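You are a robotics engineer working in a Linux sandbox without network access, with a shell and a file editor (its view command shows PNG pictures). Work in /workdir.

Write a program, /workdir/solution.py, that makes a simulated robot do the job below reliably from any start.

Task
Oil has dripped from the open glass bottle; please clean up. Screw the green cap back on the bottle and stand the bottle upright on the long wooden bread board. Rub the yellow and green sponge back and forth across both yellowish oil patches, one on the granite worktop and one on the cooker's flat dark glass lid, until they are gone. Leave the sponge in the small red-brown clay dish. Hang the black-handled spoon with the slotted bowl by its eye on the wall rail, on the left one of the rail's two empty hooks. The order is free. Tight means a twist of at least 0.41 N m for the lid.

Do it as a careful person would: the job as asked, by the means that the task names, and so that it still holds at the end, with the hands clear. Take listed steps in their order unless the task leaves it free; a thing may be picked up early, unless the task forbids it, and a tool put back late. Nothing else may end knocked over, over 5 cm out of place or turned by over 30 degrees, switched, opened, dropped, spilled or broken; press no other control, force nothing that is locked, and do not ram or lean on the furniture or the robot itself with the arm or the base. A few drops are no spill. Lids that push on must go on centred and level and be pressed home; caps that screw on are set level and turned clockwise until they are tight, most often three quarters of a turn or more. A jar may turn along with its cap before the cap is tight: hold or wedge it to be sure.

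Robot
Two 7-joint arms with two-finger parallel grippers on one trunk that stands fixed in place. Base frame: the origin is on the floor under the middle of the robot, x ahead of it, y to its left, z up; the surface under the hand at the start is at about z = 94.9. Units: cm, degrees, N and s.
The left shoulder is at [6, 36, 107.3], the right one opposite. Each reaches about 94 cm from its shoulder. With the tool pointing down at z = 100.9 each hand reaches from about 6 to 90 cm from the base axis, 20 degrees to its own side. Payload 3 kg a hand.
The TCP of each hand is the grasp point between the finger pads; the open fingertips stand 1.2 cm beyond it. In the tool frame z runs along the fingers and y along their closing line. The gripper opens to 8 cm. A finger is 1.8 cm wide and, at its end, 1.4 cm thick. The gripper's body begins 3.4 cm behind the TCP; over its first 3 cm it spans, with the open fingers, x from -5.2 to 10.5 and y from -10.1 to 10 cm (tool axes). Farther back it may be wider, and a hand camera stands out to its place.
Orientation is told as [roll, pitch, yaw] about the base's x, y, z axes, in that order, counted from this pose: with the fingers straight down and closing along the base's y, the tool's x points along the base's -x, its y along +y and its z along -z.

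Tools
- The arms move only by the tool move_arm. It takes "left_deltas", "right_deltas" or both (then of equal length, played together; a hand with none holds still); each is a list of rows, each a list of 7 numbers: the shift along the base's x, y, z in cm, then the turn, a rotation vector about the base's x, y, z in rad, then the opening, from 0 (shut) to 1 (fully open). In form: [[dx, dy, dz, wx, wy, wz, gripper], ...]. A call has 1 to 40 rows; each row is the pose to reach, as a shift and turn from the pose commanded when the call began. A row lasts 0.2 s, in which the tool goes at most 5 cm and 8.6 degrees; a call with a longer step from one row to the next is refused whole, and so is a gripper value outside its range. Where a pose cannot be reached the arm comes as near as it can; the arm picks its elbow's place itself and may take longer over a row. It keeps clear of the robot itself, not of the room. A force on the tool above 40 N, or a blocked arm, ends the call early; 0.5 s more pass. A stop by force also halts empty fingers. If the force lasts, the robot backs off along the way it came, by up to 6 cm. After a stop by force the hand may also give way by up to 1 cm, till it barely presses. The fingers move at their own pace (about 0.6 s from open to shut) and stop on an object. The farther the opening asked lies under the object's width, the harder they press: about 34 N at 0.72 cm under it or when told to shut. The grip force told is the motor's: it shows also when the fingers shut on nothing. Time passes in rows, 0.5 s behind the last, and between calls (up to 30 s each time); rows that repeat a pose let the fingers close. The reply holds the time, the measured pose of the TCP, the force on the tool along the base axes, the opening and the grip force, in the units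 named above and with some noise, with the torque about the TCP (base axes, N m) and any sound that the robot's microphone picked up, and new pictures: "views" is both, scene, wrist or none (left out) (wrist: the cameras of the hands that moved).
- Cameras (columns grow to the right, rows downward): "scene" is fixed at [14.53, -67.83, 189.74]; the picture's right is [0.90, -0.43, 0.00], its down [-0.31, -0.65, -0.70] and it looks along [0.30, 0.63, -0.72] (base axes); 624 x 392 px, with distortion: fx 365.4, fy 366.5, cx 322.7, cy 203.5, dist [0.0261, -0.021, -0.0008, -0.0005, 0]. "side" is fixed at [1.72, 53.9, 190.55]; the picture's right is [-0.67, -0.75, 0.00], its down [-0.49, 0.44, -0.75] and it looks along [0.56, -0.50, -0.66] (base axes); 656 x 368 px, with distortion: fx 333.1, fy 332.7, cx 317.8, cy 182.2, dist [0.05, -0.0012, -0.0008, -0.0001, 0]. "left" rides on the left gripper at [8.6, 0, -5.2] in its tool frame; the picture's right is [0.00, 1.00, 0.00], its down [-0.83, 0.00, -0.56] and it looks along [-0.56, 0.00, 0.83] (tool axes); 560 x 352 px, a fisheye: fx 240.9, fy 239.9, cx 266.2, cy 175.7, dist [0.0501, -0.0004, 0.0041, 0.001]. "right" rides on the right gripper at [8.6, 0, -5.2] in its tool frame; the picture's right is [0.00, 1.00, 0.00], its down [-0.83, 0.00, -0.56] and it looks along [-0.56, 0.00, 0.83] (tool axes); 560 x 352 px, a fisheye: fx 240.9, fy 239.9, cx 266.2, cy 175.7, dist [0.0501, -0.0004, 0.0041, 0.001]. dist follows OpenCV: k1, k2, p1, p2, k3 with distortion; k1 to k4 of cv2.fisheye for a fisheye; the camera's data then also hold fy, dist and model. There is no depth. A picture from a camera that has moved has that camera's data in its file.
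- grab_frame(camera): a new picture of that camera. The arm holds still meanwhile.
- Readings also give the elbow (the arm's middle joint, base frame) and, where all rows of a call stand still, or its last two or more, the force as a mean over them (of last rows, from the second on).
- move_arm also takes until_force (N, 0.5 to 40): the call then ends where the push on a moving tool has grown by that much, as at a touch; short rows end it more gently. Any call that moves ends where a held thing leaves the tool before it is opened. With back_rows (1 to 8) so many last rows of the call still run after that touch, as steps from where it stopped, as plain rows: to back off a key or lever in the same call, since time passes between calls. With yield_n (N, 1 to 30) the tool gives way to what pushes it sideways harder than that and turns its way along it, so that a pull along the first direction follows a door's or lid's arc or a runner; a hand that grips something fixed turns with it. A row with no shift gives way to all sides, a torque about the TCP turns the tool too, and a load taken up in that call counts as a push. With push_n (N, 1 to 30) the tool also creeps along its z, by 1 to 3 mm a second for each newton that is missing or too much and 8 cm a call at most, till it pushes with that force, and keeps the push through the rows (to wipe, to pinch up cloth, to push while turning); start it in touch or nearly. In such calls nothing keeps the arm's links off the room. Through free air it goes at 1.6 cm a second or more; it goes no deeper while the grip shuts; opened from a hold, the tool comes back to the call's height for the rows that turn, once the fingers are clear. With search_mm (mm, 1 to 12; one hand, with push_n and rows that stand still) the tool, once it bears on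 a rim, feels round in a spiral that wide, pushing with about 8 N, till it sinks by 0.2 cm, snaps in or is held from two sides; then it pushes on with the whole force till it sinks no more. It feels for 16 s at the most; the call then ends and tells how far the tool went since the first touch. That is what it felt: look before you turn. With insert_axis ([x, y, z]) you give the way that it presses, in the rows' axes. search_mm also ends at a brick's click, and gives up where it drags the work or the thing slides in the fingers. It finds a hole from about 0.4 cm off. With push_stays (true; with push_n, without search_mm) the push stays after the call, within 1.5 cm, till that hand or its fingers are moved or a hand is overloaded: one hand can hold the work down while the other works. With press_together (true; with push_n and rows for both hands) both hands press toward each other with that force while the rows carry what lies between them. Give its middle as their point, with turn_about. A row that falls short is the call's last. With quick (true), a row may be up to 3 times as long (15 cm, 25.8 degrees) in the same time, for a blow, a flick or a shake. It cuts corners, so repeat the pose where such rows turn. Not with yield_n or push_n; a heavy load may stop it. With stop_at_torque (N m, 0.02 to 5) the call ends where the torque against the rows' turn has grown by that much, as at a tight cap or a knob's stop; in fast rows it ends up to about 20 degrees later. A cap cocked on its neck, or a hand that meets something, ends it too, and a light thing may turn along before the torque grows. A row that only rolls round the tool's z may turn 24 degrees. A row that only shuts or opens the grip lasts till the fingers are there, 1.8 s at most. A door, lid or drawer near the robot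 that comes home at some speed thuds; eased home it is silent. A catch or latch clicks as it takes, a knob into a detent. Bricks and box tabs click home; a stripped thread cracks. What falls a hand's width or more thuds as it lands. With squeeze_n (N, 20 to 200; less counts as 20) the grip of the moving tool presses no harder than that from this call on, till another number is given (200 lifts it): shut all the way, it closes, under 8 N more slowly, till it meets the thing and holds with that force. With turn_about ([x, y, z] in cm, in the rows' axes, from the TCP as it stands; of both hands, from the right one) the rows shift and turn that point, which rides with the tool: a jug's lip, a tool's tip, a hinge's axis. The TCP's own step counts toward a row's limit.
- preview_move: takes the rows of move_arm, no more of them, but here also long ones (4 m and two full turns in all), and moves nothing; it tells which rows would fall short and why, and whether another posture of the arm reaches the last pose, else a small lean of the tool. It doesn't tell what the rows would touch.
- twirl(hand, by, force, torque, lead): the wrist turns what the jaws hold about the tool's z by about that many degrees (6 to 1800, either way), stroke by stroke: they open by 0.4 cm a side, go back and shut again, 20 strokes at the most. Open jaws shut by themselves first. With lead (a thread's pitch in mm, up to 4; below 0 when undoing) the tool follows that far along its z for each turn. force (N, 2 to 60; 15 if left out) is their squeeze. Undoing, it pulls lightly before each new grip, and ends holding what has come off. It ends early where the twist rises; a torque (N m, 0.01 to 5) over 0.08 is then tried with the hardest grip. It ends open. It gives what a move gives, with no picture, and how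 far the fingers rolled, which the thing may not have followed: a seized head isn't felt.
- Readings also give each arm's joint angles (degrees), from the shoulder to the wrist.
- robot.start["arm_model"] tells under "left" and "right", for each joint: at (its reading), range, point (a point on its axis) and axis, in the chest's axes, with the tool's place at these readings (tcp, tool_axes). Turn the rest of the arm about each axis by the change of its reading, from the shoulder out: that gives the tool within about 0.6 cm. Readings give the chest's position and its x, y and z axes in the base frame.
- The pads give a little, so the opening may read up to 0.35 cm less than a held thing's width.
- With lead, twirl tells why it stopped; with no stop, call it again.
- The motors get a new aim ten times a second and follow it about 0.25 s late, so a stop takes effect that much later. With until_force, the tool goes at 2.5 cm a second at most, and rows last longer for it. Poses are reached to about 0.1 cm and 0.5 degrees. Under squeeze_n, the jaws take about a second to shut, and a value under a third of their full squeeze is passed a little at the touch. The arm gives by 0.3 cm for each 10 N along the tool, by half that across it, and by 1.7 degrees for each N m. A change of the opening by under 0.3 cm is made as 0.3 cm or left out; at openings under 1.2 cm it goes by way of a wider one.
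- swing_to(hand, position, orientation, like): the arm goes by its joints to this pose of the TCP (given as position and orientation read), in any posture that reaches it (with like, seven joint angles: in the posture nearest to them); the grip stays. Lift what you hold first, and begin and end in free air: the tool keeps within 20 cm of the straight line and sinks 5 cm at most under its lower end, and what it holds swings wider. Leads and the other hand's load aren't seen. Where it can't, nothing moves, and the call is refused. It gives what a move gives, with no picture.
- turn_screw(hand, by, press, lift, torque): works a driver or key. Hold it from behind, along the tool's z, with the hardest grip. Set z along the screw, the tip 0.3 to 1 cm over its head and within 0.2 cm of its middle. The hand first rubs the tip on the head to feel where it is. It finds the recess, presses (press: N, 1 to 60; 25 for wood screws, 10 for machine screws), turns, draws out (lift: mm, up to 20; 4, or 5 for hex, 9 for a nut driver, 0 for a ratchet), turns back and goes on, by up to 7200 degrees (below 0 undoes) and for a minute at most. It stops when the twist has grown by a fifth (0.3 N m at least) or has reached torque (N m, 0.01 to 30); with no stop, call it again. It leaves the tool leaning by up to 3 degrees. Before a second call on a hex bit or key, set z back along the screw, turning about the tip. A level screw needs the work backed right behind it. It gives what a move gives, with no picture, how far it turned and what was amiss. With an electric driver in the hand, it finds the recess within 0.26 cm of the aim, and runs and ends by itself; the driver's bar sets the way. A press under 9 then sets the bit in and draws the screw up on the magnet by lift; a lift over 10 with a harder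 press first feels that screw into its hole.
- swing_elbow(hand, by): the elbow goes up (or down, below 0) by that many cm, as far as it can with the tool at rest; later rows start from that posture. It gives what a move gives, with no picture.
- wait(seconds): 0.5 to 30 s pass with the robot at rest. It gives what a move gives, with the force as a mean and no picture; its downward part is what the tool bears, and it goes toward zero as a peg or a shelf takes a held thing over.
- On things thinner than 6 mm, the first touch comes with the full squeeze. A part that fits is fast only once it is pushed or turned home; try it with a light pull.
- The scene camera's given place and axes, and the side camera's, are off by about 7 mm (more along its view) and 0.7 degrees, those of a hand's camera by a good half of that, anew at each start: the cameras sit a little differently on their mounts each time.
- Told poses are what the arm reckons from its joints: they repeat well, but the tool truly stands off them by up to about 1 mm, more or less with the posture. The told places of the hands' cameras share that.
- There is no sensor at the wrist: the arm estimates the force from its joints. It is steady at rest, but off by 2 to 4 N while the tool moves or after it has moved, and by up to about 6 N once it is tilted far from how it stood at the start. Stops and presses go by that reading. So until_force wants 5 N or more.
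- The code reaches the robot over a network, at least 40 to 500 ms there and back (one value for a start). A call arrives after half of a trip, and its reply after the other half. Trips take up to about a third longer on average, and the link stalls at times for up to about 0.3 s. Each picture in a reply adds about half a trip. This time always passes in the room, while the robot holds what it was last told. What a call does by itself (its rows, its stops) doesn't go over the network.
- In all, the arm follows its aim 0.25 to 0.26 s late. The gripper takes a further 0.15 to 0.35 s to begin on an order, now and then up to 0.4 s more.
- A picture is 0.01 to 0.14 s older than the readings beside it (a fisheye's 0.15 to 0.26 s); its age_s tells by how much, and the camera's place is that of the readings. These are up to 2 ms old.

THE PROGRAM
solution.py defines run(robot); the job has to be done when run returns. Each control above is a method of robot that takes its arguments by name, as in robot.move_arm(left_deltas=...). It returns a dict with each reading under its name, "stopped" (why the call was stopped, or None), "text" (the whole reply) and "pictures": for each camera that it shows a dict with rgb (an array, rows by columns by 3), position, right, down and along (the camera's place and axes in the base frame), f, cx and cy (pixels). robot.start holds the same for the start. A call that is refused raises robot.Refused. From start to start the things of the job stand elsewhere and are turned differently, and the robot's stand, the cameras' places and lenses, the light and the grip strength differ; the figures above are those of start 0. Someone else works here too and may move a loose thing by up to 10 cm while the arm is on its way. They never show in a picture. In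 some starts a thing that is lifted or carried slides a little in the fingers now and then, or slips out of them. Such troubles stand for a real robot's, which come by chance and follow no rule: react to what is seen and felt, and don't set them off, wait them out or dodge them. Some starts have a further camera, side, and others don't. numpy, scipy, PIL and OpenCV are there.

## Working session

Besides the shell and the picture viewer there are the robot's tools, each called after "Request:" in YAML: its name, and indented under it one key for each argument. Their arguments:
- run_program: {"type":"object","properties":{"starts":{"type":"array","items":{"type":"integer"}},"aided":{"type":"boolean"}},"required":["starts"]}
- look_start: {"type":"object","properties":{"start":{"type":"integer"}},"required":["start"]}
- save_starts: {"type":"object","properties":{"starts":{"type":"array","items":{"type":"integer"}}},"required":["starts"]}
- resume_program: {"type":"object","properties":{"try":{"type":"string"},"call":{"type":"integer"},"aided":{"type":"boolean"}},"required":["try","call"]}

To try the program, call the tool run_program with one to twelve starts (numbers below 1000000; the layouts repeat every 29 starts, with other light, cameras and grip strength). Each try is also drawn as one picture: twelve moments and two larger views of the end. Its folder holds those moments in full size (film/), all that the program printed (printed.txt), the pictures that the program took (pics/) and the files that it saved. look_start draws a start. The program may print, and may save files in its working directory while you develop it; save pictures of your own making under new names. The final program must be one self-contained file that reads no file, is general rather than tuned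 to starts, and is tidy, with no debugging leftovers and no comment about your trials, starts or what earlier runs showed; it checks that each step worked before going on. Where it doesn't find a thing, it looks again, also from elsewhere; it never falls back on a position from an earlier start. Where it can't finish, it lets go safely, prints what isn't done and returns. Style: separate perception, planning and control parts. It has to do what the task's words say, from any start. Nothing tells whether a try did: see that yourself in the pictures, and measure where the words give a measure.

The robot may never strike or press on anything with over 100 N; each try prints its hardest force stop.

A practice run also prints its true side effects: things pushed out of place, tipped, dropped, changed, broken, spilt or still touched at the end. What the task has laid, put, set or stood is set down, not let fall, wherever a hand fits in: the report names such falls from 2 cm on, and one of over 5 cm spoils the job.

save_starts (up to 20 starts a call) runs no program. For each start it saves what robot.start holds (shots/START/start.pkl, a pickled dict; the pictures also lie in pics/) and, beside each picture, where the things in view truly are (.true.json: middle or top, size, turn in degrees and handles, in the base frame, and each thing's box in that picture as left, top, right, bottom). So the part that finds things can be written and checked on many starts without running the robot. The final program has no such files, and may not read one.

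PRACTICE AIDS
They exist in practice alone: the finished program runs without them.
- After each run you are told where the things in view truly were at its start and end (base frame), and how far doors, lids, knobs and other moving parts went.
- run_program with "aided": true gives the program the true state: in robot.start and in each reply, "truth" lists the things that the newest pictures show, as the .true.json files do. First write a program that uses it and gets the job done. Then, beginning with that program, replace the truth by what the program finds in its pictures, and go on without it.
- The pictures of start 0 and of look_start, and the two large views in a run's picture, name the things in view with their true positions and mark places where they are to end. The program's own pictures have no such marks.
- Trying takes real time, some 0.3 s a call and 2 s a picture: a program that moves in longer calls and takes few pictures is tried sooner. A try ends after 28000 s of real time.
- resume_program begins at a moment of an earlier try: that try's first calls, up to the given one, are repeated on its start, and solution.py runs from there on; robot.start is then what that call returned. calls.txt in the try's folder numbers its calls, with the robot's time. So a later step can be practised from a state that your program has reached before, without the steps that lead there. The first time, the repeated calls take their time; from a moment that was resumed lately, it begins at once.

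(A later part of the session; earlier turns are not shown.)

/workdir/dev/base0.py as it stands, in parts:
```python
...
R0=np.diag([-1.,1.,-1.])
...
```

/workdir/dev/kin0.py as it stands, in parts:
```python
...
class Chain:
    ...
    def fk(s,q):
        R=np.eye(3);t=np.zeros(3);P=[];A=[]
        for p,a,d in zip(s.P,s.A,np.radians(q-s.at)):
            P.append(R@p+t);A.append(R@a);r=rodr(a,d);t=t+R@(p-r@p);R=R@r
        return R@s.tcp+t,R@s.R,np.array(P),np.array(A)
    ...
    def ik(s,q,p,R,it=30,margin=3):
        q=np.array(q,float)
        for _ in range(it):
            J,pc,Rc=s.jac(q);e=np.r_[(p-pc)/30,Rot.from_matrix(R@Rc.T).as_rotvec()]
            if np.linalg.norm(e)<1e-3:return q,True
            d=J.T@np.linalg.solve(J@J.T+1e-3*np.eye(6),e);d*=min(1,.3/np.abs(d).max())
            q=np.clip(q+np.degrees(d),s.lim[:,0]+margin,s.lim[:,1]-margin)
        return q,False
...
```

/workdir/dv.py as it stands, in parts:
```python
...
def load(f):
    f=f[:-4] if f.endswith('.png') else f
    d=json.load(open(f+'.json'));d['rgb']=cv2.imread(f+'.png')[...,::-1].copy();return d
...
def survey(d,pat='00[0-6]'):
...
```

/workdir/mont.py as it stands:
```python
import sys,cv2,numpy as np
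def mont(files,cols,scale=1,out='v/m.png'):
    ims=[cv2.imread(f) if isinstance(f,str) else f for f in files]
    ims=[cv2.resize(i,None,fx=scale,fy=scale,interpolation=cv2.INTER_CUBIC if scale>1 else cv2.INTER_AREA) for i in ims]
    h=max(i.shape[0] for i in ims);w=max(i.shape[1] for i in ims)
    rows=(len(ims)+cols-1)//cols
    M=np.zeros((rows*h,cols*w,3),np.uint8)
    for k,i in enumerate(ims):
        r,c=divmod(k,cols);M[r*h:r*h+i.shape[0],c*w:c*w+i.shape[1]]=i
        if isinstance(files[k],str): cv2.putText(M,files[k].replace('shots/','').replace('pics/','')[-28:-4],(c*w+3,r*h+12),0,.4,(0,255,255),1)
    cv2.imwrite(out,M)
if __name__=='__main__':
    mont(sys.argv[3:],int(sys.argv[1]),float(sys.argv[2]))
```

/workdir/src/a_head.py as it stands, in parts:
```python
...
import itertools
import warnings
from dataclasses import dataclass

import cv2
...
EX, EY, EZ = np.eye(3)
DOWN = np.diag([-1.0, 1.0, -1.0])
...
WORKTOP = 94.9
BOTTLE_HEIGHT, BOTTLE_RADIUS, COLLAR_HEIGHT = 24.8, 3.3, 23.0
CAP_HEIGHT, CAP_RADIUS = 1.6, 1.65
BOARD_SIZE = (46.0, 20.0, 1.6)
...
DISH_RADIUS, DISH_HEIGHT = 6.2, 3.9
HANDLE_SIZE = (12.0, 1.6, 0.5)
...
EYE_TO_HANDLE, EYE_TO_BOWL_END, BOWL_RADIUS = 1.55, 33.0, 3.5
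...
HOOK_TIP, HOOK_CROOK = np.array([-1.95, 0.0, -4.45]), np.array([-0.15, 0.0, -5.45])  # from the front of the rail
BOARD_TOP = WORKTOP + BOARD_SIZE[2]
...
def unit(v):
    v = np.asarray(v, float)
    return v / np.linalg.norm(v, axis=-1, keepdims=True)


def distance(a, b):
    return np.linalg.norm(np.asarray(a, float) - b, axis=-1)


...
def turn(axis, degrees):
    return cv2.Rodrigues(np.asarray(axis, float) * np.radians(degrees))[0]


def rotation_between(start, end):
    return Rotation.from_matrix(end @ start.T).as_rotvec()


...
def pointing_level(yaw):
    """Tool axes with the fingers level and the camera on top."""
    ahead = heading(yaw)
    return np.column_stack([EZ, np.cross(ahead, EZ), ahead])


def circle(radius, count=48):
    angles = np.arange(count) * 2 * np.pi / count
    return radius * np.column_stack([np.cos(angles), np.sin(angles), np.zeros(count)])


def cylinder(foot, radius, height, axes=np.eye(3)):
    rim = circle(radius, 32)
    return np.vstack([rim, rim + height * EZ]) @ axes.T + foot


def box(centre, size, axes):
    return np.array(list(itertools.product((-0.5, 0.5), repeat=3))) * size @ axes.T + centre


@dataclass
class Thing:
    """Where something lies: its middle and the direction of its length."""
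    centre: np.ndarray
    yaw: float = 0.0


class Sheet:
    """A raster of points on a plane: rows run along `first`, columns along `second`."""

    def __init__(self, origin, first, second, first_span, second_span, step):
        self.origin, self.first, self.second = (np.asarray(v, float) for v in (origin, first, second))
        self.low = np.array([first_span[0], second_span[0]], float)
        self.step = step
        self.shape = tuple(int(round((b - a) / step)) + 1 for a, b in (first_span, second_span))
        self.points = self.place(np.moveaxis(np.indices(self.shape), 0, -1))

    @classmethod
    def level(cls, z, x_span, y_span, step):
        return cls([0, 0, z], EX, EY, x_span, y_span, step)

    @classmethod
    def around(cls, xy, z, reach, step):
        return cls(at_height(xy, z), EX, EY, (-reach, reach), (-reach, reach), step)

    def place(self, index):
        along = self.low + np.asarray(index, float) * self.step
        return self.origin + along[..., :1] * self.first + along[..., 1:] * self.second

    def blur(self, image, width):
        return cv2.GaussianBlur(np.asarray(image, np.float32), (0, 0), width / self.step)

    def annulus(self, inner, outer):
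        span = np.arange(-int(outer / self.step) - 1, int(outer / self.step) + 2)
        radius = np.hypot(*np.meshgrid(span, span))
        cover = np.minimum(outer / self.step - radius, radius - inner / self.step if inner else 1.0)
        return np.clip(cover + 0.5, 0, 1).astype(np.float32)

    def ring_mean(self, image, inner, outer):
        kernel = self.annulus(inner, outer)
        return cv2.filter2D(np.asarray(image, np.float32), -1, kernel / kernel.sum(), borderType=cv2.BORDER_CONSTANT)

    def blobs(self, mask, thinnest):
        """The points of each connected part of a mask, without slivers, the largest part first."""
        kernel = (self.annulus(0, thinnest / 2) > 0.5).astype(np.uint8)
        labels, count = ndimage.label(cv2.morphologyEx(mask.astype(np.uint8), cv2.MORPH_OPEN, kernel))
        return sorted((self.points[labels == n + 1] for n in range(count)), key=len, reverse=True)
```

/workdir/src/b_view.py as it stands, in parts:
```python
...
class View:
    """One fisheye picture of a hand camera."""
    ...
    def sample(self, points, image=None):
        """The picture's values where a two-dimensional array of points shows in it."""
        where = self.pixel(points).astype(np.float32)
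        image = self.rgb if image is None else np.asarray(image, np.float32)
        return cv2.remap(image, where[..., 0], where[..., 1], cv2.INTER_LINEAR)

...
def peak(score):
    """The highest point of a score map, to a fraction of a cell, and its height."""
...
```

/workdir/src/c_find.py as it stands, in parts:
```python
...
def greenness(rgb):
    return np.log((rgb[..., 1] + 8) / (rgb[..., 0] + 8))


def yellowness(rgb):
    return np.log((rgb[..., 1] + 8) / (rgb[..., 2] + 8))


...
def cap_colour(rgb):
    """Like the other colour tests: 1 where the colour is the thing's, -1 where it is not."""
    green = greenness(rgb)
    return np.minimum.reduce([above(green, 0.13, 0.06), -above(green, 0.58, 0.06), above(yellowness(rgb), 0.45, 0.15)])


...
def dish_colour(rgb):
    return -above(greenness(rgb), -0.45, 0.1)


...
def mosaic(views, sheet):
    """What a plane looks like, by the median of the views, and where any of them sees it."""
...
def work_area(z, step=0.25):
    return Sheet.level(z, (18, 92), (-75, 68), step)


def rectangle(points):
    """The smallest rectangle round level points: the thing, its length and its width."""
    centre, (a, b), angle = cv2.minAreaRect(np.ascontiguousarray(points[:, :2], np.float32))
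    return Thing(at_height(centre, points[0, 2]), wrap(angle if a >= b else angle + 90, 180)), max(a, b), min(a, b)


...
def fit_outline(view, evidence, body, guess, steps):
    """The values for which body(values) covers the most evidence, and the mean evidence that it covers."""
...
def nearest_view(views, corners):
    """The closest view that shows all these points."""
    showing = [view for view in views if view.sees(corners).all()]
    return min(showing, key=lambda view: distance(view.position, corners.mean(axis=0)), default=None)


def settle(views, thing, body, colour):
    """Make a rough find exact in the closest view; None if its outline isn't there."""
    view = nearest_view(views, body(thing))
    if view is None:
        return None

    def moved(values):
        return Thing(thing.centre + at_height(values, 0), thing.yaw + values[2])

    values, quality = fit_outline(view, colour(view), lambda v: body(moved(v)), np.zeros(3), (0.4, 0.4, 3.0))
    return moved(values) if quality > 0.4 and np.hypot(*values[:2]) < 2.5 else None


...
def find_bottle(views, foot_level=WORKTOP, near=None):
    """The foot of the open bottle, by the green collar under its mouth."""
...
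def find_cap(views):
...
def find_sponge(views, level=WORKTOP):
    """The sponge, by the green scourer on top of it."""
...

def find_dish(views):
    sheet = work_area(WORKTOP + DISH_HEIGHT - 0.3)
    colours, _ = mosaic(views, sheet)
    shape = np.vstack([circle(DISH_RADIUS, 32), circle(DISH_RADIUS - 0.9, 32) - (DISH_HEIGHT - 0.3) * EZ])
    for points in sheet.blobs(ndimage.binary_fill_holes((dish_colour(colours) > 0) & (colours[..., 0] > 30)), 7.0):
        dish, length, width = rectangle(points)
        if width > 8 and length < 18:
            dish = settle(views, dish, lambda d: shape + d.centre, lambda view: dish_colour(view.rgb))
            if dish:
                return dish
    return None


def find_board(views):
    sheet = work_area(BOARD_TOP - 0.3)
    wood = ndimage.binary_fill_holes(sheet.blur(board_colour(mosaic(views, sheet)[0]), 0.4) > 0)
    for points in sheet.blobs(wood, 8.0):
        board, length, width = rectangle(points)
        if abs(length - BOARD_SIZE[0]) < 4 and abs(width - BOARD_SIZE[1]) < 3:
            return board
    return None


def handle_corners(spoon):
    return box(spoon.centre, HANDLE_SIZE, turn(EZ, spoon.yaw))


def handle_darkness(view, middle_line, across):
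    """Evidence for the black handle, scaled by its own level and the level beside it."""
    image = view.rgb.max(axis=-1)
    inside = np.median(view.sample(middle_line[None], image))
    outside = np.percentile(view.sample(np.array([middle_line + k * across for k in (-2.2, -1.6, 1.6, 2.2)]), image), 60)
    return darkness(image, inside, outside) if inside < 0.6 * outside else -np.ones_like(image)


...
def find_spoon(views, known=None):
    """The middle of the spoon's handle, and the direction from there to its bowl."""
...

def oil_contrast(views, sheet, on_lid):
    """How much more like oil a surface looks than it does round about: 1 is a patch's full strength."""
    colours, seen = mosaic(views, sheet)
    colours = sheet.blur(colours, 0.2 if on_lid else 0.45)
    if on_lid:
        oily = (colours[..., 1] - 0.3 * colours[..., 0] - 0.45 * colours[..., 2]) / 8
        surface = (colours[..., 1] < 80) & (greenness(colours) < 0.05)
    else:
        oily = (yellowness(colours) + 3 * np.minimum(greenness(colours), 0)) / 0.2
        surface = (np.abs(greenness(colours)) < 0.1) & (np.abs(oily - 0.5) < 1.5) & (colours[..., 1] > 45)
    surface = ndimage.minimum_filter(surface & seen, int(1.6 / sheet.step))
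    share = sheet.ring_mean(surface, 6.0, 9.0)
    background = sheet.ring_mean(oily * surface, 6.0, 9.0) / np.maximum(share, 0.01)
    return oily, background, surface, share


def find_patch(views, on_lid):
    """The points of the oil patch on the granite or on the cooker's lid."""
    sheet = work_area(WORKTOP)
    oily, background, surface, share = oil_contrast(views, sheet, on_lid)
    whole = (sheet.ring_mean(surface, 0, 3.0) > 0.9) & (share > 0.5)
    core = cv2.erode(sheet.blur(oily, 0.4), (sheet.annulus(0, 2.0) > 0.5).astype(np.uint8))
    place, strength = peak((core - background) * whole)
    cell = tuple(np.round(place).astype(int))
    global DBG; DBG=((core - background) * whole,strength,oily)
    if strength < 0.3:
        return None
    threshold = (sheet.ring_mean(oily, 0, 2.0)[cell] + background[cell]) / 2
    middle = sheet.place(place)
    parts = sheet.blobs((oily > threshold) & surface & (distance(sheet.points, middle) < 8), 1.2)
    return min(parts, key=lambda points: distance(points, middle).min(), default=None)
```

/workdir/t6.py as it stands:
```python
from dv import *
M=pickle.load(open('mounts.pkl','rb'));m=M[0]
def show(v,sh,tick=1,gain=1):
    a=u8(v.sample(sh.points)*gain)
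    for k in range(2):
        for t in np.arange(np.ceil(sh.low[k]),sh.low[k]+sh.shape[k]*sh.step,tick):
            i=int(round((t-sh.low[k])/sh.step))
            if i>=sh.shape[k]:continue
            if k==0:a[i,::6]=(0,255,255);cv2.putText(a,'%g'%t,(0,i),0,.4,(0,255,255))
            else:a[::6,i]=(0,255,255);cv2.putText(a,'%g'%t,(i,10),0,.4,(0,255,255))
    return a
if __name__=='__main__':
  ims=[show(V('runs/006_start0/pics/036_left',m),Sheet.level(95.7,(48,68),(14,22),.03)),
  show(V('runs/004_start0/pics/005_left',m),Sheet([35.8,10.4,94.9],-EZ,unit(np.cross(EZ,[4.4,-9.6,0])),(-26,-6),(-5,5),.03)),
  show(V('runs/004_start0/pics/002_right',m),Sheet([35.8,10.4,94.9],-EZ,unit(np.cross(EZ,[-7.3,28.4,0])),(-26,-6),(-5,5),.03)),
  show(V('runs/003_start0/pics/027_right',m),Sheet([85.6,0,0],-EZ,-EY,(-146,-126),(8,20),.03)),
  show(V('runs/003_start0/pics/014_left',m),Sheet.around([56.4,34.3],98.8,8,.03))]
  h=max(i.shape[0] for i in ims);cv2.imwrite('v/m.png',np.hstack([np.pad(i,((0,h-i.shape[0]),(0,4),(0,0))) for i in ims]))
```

View /workdir/v/m.png

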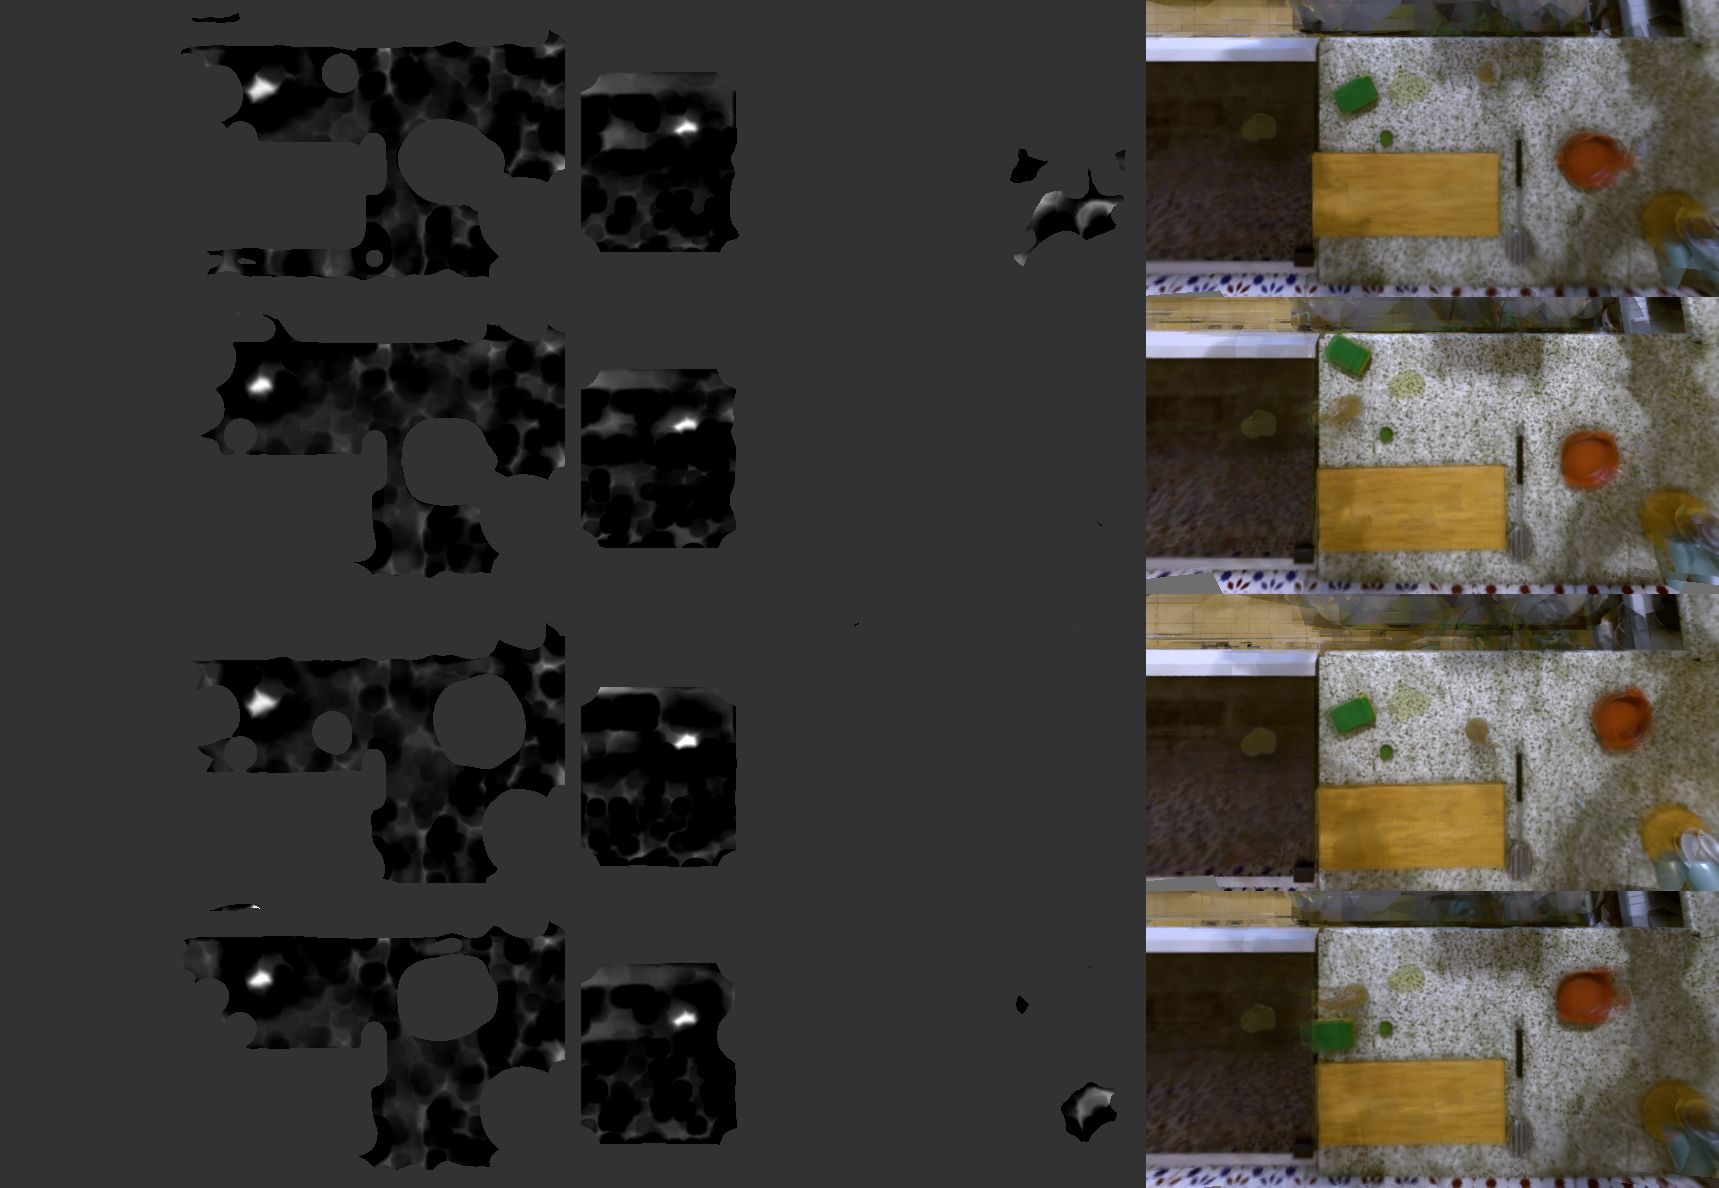

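```bash
cd /workdir && python3 mont.py 3 1 runs/005_start0/pics/{004,007,025,038,041,047}_right.png runs/005_start0/pics/033_left.png runs/006_start0/pics/{006,017,031}_right.png runs/006_start0/pics/{042,049}_left.png
```

```text
(no output)
```

View /workdir/v/m.png

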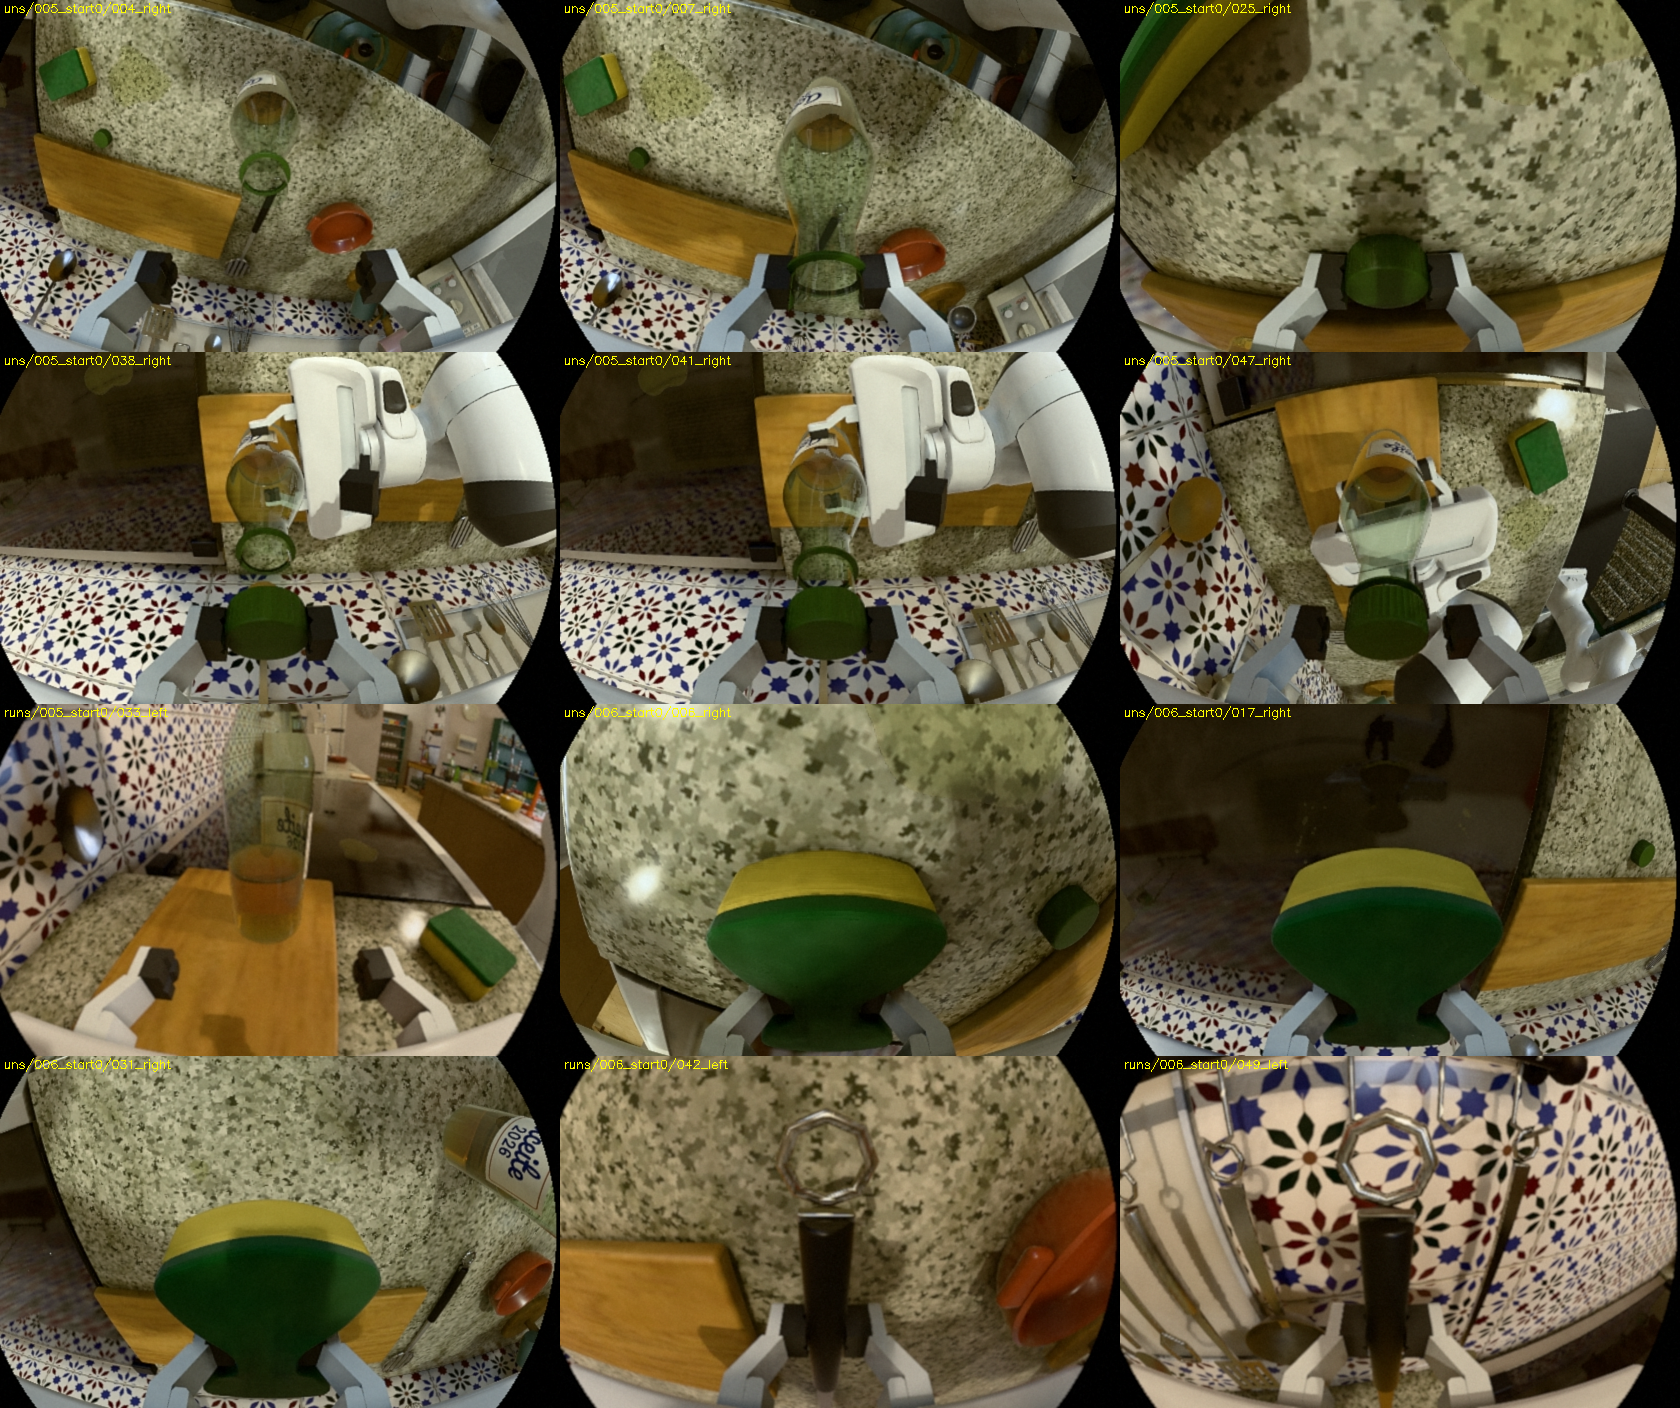

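```bash
cd /workdir && cat > t14.py <<'EOF'
from dv import *
exec(open('dev/kin0.py').read().split('class Cam')[0])
st=pickle.load(open('shots/0/start.pkl','rb'))
def follow(c,q,legs,tag):
    p,R=c.fk(q)[:2];worst=99
    for p2,R2 in legs:
        w=rotation_between(R,R2);ok=True;dq=0
        for s in np.linspace(0,1,25)[1:]:
            q2,o=c.ik(q,p+s*(np.array(p2)-p),Rotation.from_rotvec(w*s).as_matrix()@R,margin=0);ok&=o;dq=max(dq,abs(q2-q).max());q=q2
            worst=min(worst,(q-c.lim[:,0]).min(),(c.lim[:,1]-q).min())
        p,R=np.array(p2,float),R2
        P,A=c.fk(q)[2:]
    print(tag,ok,'margin %.0f'%worst,q.round(0),'wrist',P[5].round(0),'elbow',P[3].round(0),'j6',A[5])
    return q
for h,hooks in(('right',[(85,-13),(85,-8),(90,-13),(80,-13),(80,-8)]),('left',[(85,-3),(80,-8),(80,-13),(85,-8)])):
  c=Chain(st,h);S=SIDE[h]
  for yaw in (0,8):
   for dy in (6,14):
    for hx,hy in hooks:
        half=turn(unit([1,0,-1]),S*90)@DOWN
        legs=[([hx-37,hy+S*22,129],DOWN),([hx-26,hy+S*(22+dy)/2,130],half),([hx-14,hy+S*dy,131],pointing_level(0)),([hx-5,hy,131.4],pointing_level(-S*yaw)),([hx-.6,hy,129.7],pointing_level(-S*yaw))]
        follow(c,c.at,legs,f'{h} yaw{yaw} dy{dy} {hx,hy}')
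EOF
python3 t14.py
```

```text
right yaw0 dy6 (85, -13) True margin 28 [   7.   24.   10.   76. -123.   20.  -60.] wrist [ 64. -21. 134.] elbow [ 26. -32. 133.] j6 [ 0.   -0.5  -0.86]
right yaw0 dy6 (85, -8) True margin 36 [   9.   28.   15.   73. -118.   25.  -67.] wrist [ 64. -16. 133.] elbow [ 27. -31. 132.] j6 [ 0.   -0.4  -0.92]
right yaw0 dy6 (90, -13) True margin 29 [   8.   37.   10.   59. -114.   17.  -72.] wrist [ 69. -21. 132.] elbow [ 31. -31. 128.] j6 [ 0.   -0.32 -0.95]
right yaw0 dy6 (80, -13) True margin 29 [   9.   14.   10.   89. -127.   23.  -53.] wrist [ 59. -20. 135.] elbow [ 21. -32. 136.] j6 [ 0.  -0.6 -0.8]
right yaw0 dy6 (80, -8) True margin 37 [   9.   18.   15.   86. -122.   28.  -60.] wrist [ 59. -16. 134.] elbow [ 23. -31. 135.] j6 [ 0.   -0.5  -0.87]
right yaw0 dy14 (85, -13) True margin 11 [  10.   24.    7.   76. -123.   19.  -59.] wrist [ 64. -21. 134.] elbow [ 26. -31. 133.] j6 [ 0.   -0.52 -0.85]
right yaw0 dy14 (85, -8) True margin 22 [  11.   28.   12.   72. -118.   24.  -66.] wrist [ 64. -16. 133.] elbow [ 27. -30. 132.] j6 [ 0.   -0.41 -0.91]
right yaw0 dy14 (90, -13) True margin 12 [  10.   37.    6.   59. -112.   16.  -71.] wrist [ 69. -21. 133.] elbow [ 31. -31. 128.] j6 [ 0.   -0.33 -0.94]
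right yaw0 dy14 (80, -13) True margin 12 [  12.   14.    6.   89. -127.   22.  -52.] wrist [ 59. -20. 135.] elbow [ 21. -32. 136.] j6 [ 0.   -0.61 -0.79]
right yaw0 dy14 (80, -8) True margin 23 [  12.   18.   12.   86. -121.   27.  -59.] wrist [ 59. -16. 134.] elbow [ 23. -31. 135.] j6 [ 0.   -0.51 -0.86]
right yaw8 dy6 (85, -13) True margin 26 [   6.   26.   10.   71. -136.   10.  -48.] wrist [ 65. -22. 136.] elbow [ 27. -32. 132.] j6 [ 0.09 -0.67 -0.74]
right yaw8 dy6 (85, -8) True margin 34 [   7.   29.   14.   69. -127.   14.  -59.] wrist [ 65. -18. 134.] elbow [ 28. -31. 131.] j6 [ 0.07 -0.51 -0.86]
right yaw8 dy6 (90, -13) True margin 29 [   6.   40.    8.   53. -119.    5.  -67.] wrist [ 70. -24. 133.] elbow [ 32. -32. 126.] j6 [ 0.06 -0.39 -0.92]
right yaw8 dy6 (80, -13) True margin 22 [   8.   16.    8.   85. -142.   14.  -39.] wrist [ 60. -21. 137.] elbow [ 22. -32. 136.] j6 [ 0.11 -0.77 -0.63]
right yaw8 dy6 (80, -8) True margin 31 [   8.   18.   14.   83. -133.   18.  -50.] wrist [ 60. -18. 135.] elbow [ 23. -32. 135.] j6 [ 0.09 -0.63 -0.77]
right yaw8 dy14 (85, -13) True margin 11 [  10.   26.    5.   70. -137.    9.  -45.] wrist [ 65. -22. 136.] elbow [ 27. -32. 132.] j6 [ 0.1  -0.7  -0.71]
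right yaw8 dy14 (85, -8) True margin 22 [  10.   29.   10.   69. -126.   14.  -58.] wrist [ 65. -18. 134.] elbow [ 28. -31. 131.] j6 [ 0.07 -0.53 -0.85]
right yaw8 dy14 (90, -13) True margin 12 [  10.   40.    2.   52. -117.    4.  -64.] wrist [ 70. -24. 133.] elbow [ 32. -31. 126.] j6 [ 0.06 -0.43 -0.9 ]
right yaw8 dy14 (80, -13) True margin 12 [  13.   16.    3.   85. -143.   13.  -37.] wrist [ 60. -21. 137.] elbow [ 22. -32. 136.] j6 [ 0.11 -0.79 -0.61]
right yaw8 dy14 (80, -8) True margin 23 [  11.   18.   10.   83. -133.   17.  -49.] wrist [ 60. -17. 135.] elbow [ 23. -31. 135.] j6 [ 0.09 -0.65 -0.76]
left yaw0 dy6 (85, -3) True margin 49 [  27.   39.    2.   57. -101.   29.  -79.] wrist [ 64.   6. 131.] elbow [ 29.  24. 127.] j6 [-0.   -0.2   0.98]
left yaw0 dy6 (80, -8) True margin 53 [  30.   34.    6.   65. -104.   36.  -76.] wrist [ 59.   1. 132.] elbow [ 27.  23. 129.] j6 [ 0.   -0.24  0.97]
left yaw0 dy6 (80, -13) True margin 46 [  33.   43.    9.   52. -101.   40.  -84.] wrist [ 59.  -4. 131.] elbow [ 28.  20. 125.] j6 [ 0.   -0.1   0.99]
left yaw0 dy6 (85, -8) True margin 37 [ 29.  48.   7.  43. -96.  33. -89.] wrist [ 64.   1. 130.] elbow [ 31.  21. 122.] j6 [-0.   -0.02  1.  ]
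left yaw0 dy14 (85, -3) True margin 40 [  27.   39.    1.   57. -101.   29.  -79.] wrist [ 64.   6. 131.] elbow [ 29.  24. 127.] j6 [-0.   -0.2   0.98]
left yaw0 dy14 (80, -8) True margin 46 [  31.   34.    4.   65. -104.   36.  -76.] wrist [ 59.   1. 132.] elbow [ 26.  23. 129.] j6 [ 0.   -0.24  0.97]
left yaw0 dy14 (80, -13) True margin 46 [  33.   43.    9.   52. -101.   40.  -84.] wrist [ 59.  -4. 131.] elbow [ 28.  20. 125.] j6 [ 0.   -0.1   0.99]
left yaw0 dy14 (85, -8) True margin 37 [ 29.  48.   6.  43. -96.  33. -89.] wrist [ 64.   1. 130.] elbow [ 31.  21. 122.] j6 [-0.   -0.03  1.  ]
left yaw8 dy6 (85, -3) True margin 49 [  24.   39.    2.   55. -105.   18.  -76.] wrist [ 65.   8. 132.] elbow [ 30.  25. 127.] j6 [-0.03 -0.25  0.97]
left yaw8 dy6 (80, -8) True margin 52 [  28.   33.    5.   65. -109.   26.  -72.] wrist [ 60.   3. 132.] elbow [ 27.  24. 129.] j6 [-0.04 -0.3   0.95]
left yaw8 dy6 (80, -13) True margin 48 [  30.   41.    9.   54. -104.   30.  -81.] wrist [ 60.  -2. 131.] elbow [ 29.  21. 126.] j6 [-0.02 -0.15  0.99]
left yaw8 dy6 (85, -8) True margin 38 [ 26.  48.   7.  44. -98.  23. -87.] wrist [ 65.   4. 130.] elbow [ 32.  23. 123.] j6 [-0.01 -0.05  1.  ]
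left yaw8 dy14 (85, -3) True margin 40 [  25.   39.    0.   55. -104.   18.  -75.] wrist [ 65.   8. 132.] elbow [ 30.  25. 127.] j6 [-0.04 -0.25  0.97]
left yaw8 dy14 (80, -8) True margin 46 [  29.   33.    3.   65. -108.   25.  -72.] wrist [ 60.   3. 132.] elbow [ 27.  24. 129.] j6 [-0.04 -0.31  0.95]
left yaw8 dy14 (80, -13) True margin 48 [  30.   41.    8.   54. -103.   29.  -81.] wrist [ 60.  -2. 131.] elbow [ 29.  21. 126.] j6 [-0.02 -0.15  0.99]
left yaw8 dy14 (85, -8) True margin 38 [ 26.  48.   6.  44. -97.  22. -87.] wrist [ 65.   4. 130.] elbow [ 32.  23. 123.] j6 [-0.01 -0.05  1.  ]
```

```bash
cd /workdir && python3 - <<'EOF'
import re
s=open('src/a_head.py').read()
s=s.replace('''class Sheet:
''','''@dataclass
class Pose:
    """Where a tool is: its TCP, and its x, y and z axes as columns."""
    position: np.ndarray
    axes: np.ndarray

    def shifted(self, by):
        return Pose(self.position + by, self.axes)

    def raised(self, by):
        return self.shifted(by * EZ)

    def at_height(self, z):
        return Pose(at_height(self.position, z), self.axes)

    def drawn_back(self, by):
        return self.shifted(-by * self.axes[:, 2])

    def place(self, local):
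        return self.position + np.asarray(local, float) @ self.axes.T

    def towards(self, other, share):
        rotation = Rotation.from_rotvec(share * rotation_between(self.axes, other.axes)).as_matrix()
        return Pose(self.position + share * (other.position - self.position), rotation @ self.axes)


class Sheet:
''',1)
s=s.replace("import warnings\n","import warnings\nfrom contextlib import contextmanager\n")
open('src/a_head.py','w').write(s)

s=open('src/c_find.py').read()
a=s.index('def settle(');b=s.index('# ====',a)
s=s[:a]+'''def fit_thing(view, thing, body, evidence, step=0.4):
    """The thing, shifted and turned to where its body covers the evidence, and the mean evidence there."""
    def moved(values):
        return Thing(thing.centre + at_height(values, 0), thing.yaw + values[2])

    values, quality = fit_outline(view, evidence, lambda v: body(moved(v)), np.zeros(3), (step, step, 3.0))
    return moved(values), quality


def settle(views, rough, body, colour):
    """Make a rough find exact in the closest view; None if its outline isn't there."""
    view = nearest_view(views, body(rough))
    if view is None:
        return None
    thing, quality = fit_thing(view, rough, body, colour(view))
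    return thing if quality > 0.4 and distance(thing.centre, rough.centre) < 2.5 else None


'''+s[b:]
a=s.index('def find_dish(');b=s.index('def find_board(')
s=s[:a]+'''def dish_corners(dish):
    foot = circle(DISH_RADIUS - 0.9, 32) - (DISH_HEIGHT - 0.3) * EZ
    return dish.centre + np.vstack([circle(DISH_RADIUS, 32), foot])


def find_dish(views):
    sheet = work_area(WORKTOP + DISH_HEIGHT - 0.3)
    colours, _ = mosaic(views, sheet)
    for points in sheet.blobs(ndimage.binary_fill_holes((dish_colour(colours) > 0) & (colours[..., 0] > 30)), 7.0):
        dish, length, width = rectangle(points)
        if width > 8 and length < 18:
            dish = settle(views, dish, dish_corners, lambda view: dish_colour(view.rgb))
            if dish:
                return dish
    return None


def board_corners(board):
    return box(at_height(board.centre, BOARD_TOP - BOARD_SIZE[2] / 2), BOARD_SIZE, turn(EZ, board.yaw))


'''+s[b:]
s=s.replace('''def handle_corners(spoon):''','''def find_past_load(view, name, known):
    """The dish or the board, near where it was, in a view that the hand's load partly covers."""
    body, colour = {"dish": (dish_corners, dish_colour), "board": (board_corners, board_colour)}[name]
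    evidence = colour(view.rgb)
    covered = slice(int(view.middle[1] + view.focal[1] * (-0.2 if name == "dish" else 0.22)), None)
    evidence[covered] = np.maximum(evidence[covered], 0)
    thing, quality = fit_thing(view, known, body, evidence, step=2.0)
    return thing if quality > 0.15 else None


def handle_corners(spoon):''')
a=s.index('def oil_contrast(')
s=s[:a]+'''def oil_contrast(views, sheet, on_lid):
    """How much like oil a surface looks, where a patch stands out by about 1, and where that surface is."""
    colours, seen = mosaic(views, sheet)
    colours = sheet.blur(colours, 0.2 if on_lid else 0.45)
    if on_lid:
        oily = (colours[..., 1] - 0.3 * colours[..., 0] - 0.45 * colours[..., 2]) / 8
        surface = (colours[..., 1] < 80) & (greenness(colours) < 0.05)
    else:
        oily = (yellowness(colours) + 3 * np.minimum(greenness(colours), 0)) / 0.2
        surface = (np.abs(greenness(colours)) < 0.1) & (np.abs(oily - 0.5) < 1.5) & (colours[..., 1] > 45)
    return oily, ndimage.minimum_filter(surface & seen, int(1.6 / sheet.step))


def find_patch(views, on_lid):
    """The points of the oil patch on the granite or on the cooker's lid."""
    sheet = work_area(WORKTOP)
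    oily, surface = oil_contrast(views, sheet, on_lid)
    labels, _ = ndimage.label(ndimage.minimum_filter(surface, int(4.0 / sheet.step)))
    largest = labels == 1 + np.argmax(np.bincount(labels.ravel(), minlength=2)[1:])
    share = sheet.ring_mean(surface, 6.0, 9.0)
    background = sheet.ring_mean(oily * surface, 6.0, 9.0) / np.maximum(share, 0.01)
    core = cv2.erode(sheet.blur(oily, 0.4), (sheet.annulus(0, 2.0) > 0.5).astype(np.uint8))
    place, strength = peak((core - background) * largest * np.clip(2.5 * share - 0.75, 0, 1))
    global DBG; DBG=((core - background) * largest * np.clip(2.5 * share - 0.75, 0, 1),strength,oily)
    if strength < 0.3:
        return None
    cell, middle = tuple(np.round(place).astype(int)), sheet.place(place)
    threshold = (sheet.ring_mean(oily, 0, 2.0)[cell] + background[cell]) / 2
    parts = sheet.blobs((oily > threshold) & surface & (distance(sheet.points, middle) < 8), 1.2)
    return min(parts, key=lambda points: distance(points, middle).min(), default=None)


def oil_left(views, patch, on_lid):
    """How strongly the oiliest spot of a wiped patch still stands out in all these views."""
    sheet = Sheet.around(patch.mean(axis=0), WORKTOP, 9, 0.25)
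    apart = distance(sheet.points[..., None, :], patch[::3]).min(axis=-1)
    contrasts = []
    for view in views:
        oily, surface = oil_contrast([view], sheet, on_lid)
        beside = surface & (apart > 1.5) & (apart < 4.0)
        contrasts.append((oily - np.median(oily[beside])) * surface if beside.any() else oily)
    return sheet.blur(np.min(contrasts, axis=0), 0.4)[apart < 1.0].max()


'''
open('src/c_find.py','w').write(s)
EOF
cat > src/e_held.py <<'EOF'
def spoon_hangs(view, hook):
    """Whether the black handle shows straight under the hook."""
    strip = Sheet(hook + HOOK_CROOK, -EZ, EY, (3.5, 12.5), (-3.0, 3.0), 0.1)
    level = np.percentile(view.sample(strip.points).max(axis=-1), 75, axis=0)
    return level[15:-15].min() < 0.55 * np.percentile(level, 80)


def find_capped_bottle(views, known):
    """The foot of the bottle near where it was, by the cap on top of it."""
    return settle(views, known, lambda b: cylinder(b.centre + (COLLAR_HEIGHT - 0.2) * EZ, CAP_RADIUS, CAP_HEIGHT + 0.8),
                  lambda view: cap_colour(view.rgb))


# ======================================================================================
# Perception: things in the hand
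# ======================================================================================

def cap_in_hand(view, tool, depth):
    """The middle of the held cap's lower rim in the tool's frame, and the cap's tilt between the fingers."""
    def body(values):
        return cylinder(tool.place(values[:3]), CAP_RADIUS, -CAP_HEIGHT, tool.axes @ turn(EY, values[3]))

    values, quality = fit_outline(view, cap_colour(view.rgb), body, [0, 0, depth, 0], (0.2, 0.1, 0.2, 3.0))
    return (values[:3], values[3]) if quality > 0.4 else None


def spoon_in_hand(view, tool, length, depth):
    """The middle of the held spoon's eye in the tool's frame, and the spoon's tilt between the fingers.

    The handle is expected to stand out by `length` towards the camera and to lie `depth` beyond the TCP.
    """
    pad = 1.3
    section = box(np.zeros(3), (0, *HANDLE_SIZE[1:]), np.eye(3))[:4]

    def ends(values):
        return np.array([[pad, values[3], values[4]], values[:3]])

    def body(values):
        return tool.place((ends(values)[:, None] + section).reshape(-1, 3))

    line = tool.place(np.linspace([pad, 0, depth], [length - 1.5, 0, depth], 20))
    values, quality = fit_outline(view, handle_darkness(view, line, tool.axes[:, 1]), body,
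                                  [length, 0, depth, 0, depth], (0.5, 0.1, 0.4, 0.1, 0.3))
    near, far = ends(values)
    along = unit(far - near)
    return (far + EYE_TO_HANDLE * along, -np.degrees(np.arcsin(along[2]))) if quality > 0.4 else None


EOF
cat > t15.py <<'EOF'
from dv import *
from t6 import show
vs,mk=survey('runs/004_start0')
CAM=np.column_stack([[0,1,0],[-0.83,0,-0.56],[-0.56,0,0.83]])
st=pickle.load(open('shots/0/start.pkl','rb'))
v0=View('left',st['pictures']['left']);R0=Rotation.from_euler('xyz',st['left_orientation'],degrees=True).as_matrix()@DOWN
Cr=R0.T@v0.told_axes;Cp=R0.T@(v0.told_position-st['left_position'])
def tool(v):
    R=v.told_axes@Cr.T;return Pose(v.told_position-R@Cp,R)
if __name__=='__main__':
  print(Cp)
  for f in ('025','038','041'):
    v=mk(f'runs/005_start0/pics/{f}_right.png');print(f,tool(v).position,cap_in_hand(v,tool(v),1.6))
  for f in ('004','018','038','041'):
    v=mk(f'runs/005_start0/pics/{f}_right.png');print(f,tool(v).position,find_bottle([v],WORKTOP if f=='004' else BOARD_TOP,tool(v).position), find_capped_bottle([v],Thing(at_height(tool(v).position,WORKTOP if f=='004' else BOARD_TOP))))
  for f in ('004','007','013','018'):
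    v=mk(f'runs/005_start0/pics/{f}_right.png');print(f,[find_past_load(v,'board',Thing(np.array([65.9,-10,96.2])+d,90)) for d in ([0,0,0],[6,7,0])])
  ims=[]
  for f in ('040','042','047','049'):
    v=mk(f'runs/006_start0/pics/{f}_left.png');t=tool(v);print(f,t.position,spoon_in_hand(v,t,5.2,.6))
    ims.append(show(v,Sheet(t.place([0,0,.6]),-t.axes[:,0],t.axes[:,1],(-9,2),(-3,3),.02)))
  mont(ims,4,1)
  v=mk('runs/006_start0/pics/036_left.png');print(find_spoon([v],Thing(np.zeros(3),0)))
  v=mk('runs/005_start0/pics/021_right.png');print(find_cap([v]))
  v=mk('runs/006_start0/pics/002_right.png');print(find_sponge([v]))
EOF
python3 t15.py
```

```text
[ 8.63  0.04 -5.16]
025 [ 51.92 -15.02  96.51] (array([0.32, 0.05, 1.48]), np.float64(9.689163861940564))
038 [ 62.94 -24.01 124.98] (array([-0.42,  0.07,  2.04]), np.float64(5.2663330474878975))
041 [ 62.95 -24.01 123.49] (array([-0.59,  0.07,  2.21]), np.float64(3.0027096588948967))
004 [ 35.73  10.41 126.  ] Thing(centre=array([35.83, 10.44, 94.9 ]), yaw=0.0) None
018 [ 62.96 -23.99 127.21] Thing(centre=array([ 62.97, -23.98,  96.5 ]), yaw=0.0) None
038 [ 62.94 -24.01 124.98] Thing(centre=array([ 63.01, -23.98,  96.5 ]), yaw=0.0) None
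041 [ 62.95 -24.01 123.49] Thing(centre=array([ 63.05, -23.98,  96.5 ]), yaw=0.0) None
004 [Thing(centre=array([65.99, -9.83, 96.2 ]), yaw=np.float64(89.4736169021318)), Thing(centre=array([65.99, -9.83, 96.2 ]), yaw=np.float64(89.4731565777236))]
007 [Thing(centre=array([65.98, -9.4 , 96.2 ]), yaw=np.float64(90.107759090138)), Thing(centre=array([65.99, -9.41, 96.2 ]), yaw=np.float64(90.11077110039305))]
013 [Thing(centre=array([66.04, -9.88, 96.2 ]), yaw=np.float64(89.48611995684712)), Thing(centre=array([66.04, -9.88, 96.2 ]), yaw=np.float64(89.49131545954384))]
018 [Thing(centre=array([66.03, -9.99, 96.2 ]), yaw=np.float64(89.72043150912265)), Thing(centre=array([66.03, -9.99, 96.2 ]), yaw=np.float64(89.72681632669365))]
040 [57.51 18.02 96.28] (array([ 7.16,  0.18, -0.28]), np.float64(-10.686970666971177))
042 [57.48 18.03 99.28] (array([ 5.47, -0.19,  2.66]), np.float64(-43.897284130249375))
047 [ 67.97  -9.9  130.98] (array([5.78, 0.07, 2.18]), np.float64(-39.4698524486447))
049 [ 77.04 -12.95 131.06] (array([5.88, 0.06, 2.07]), np.float64(-40.773141644105216))
Thing(centre=array([58.41, 18.06, 95.7 ]), yaw=np.float64(-0.48560034808858177))
Thing(centre=array([ 52.01, -14.92,  95.7 ]), yaw=np.float64(15.244933869118373))
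Thing(centre=array([ 41.24, -22.16,  96.5 ]), yaw=np.float64(-62.55726731300572))
```

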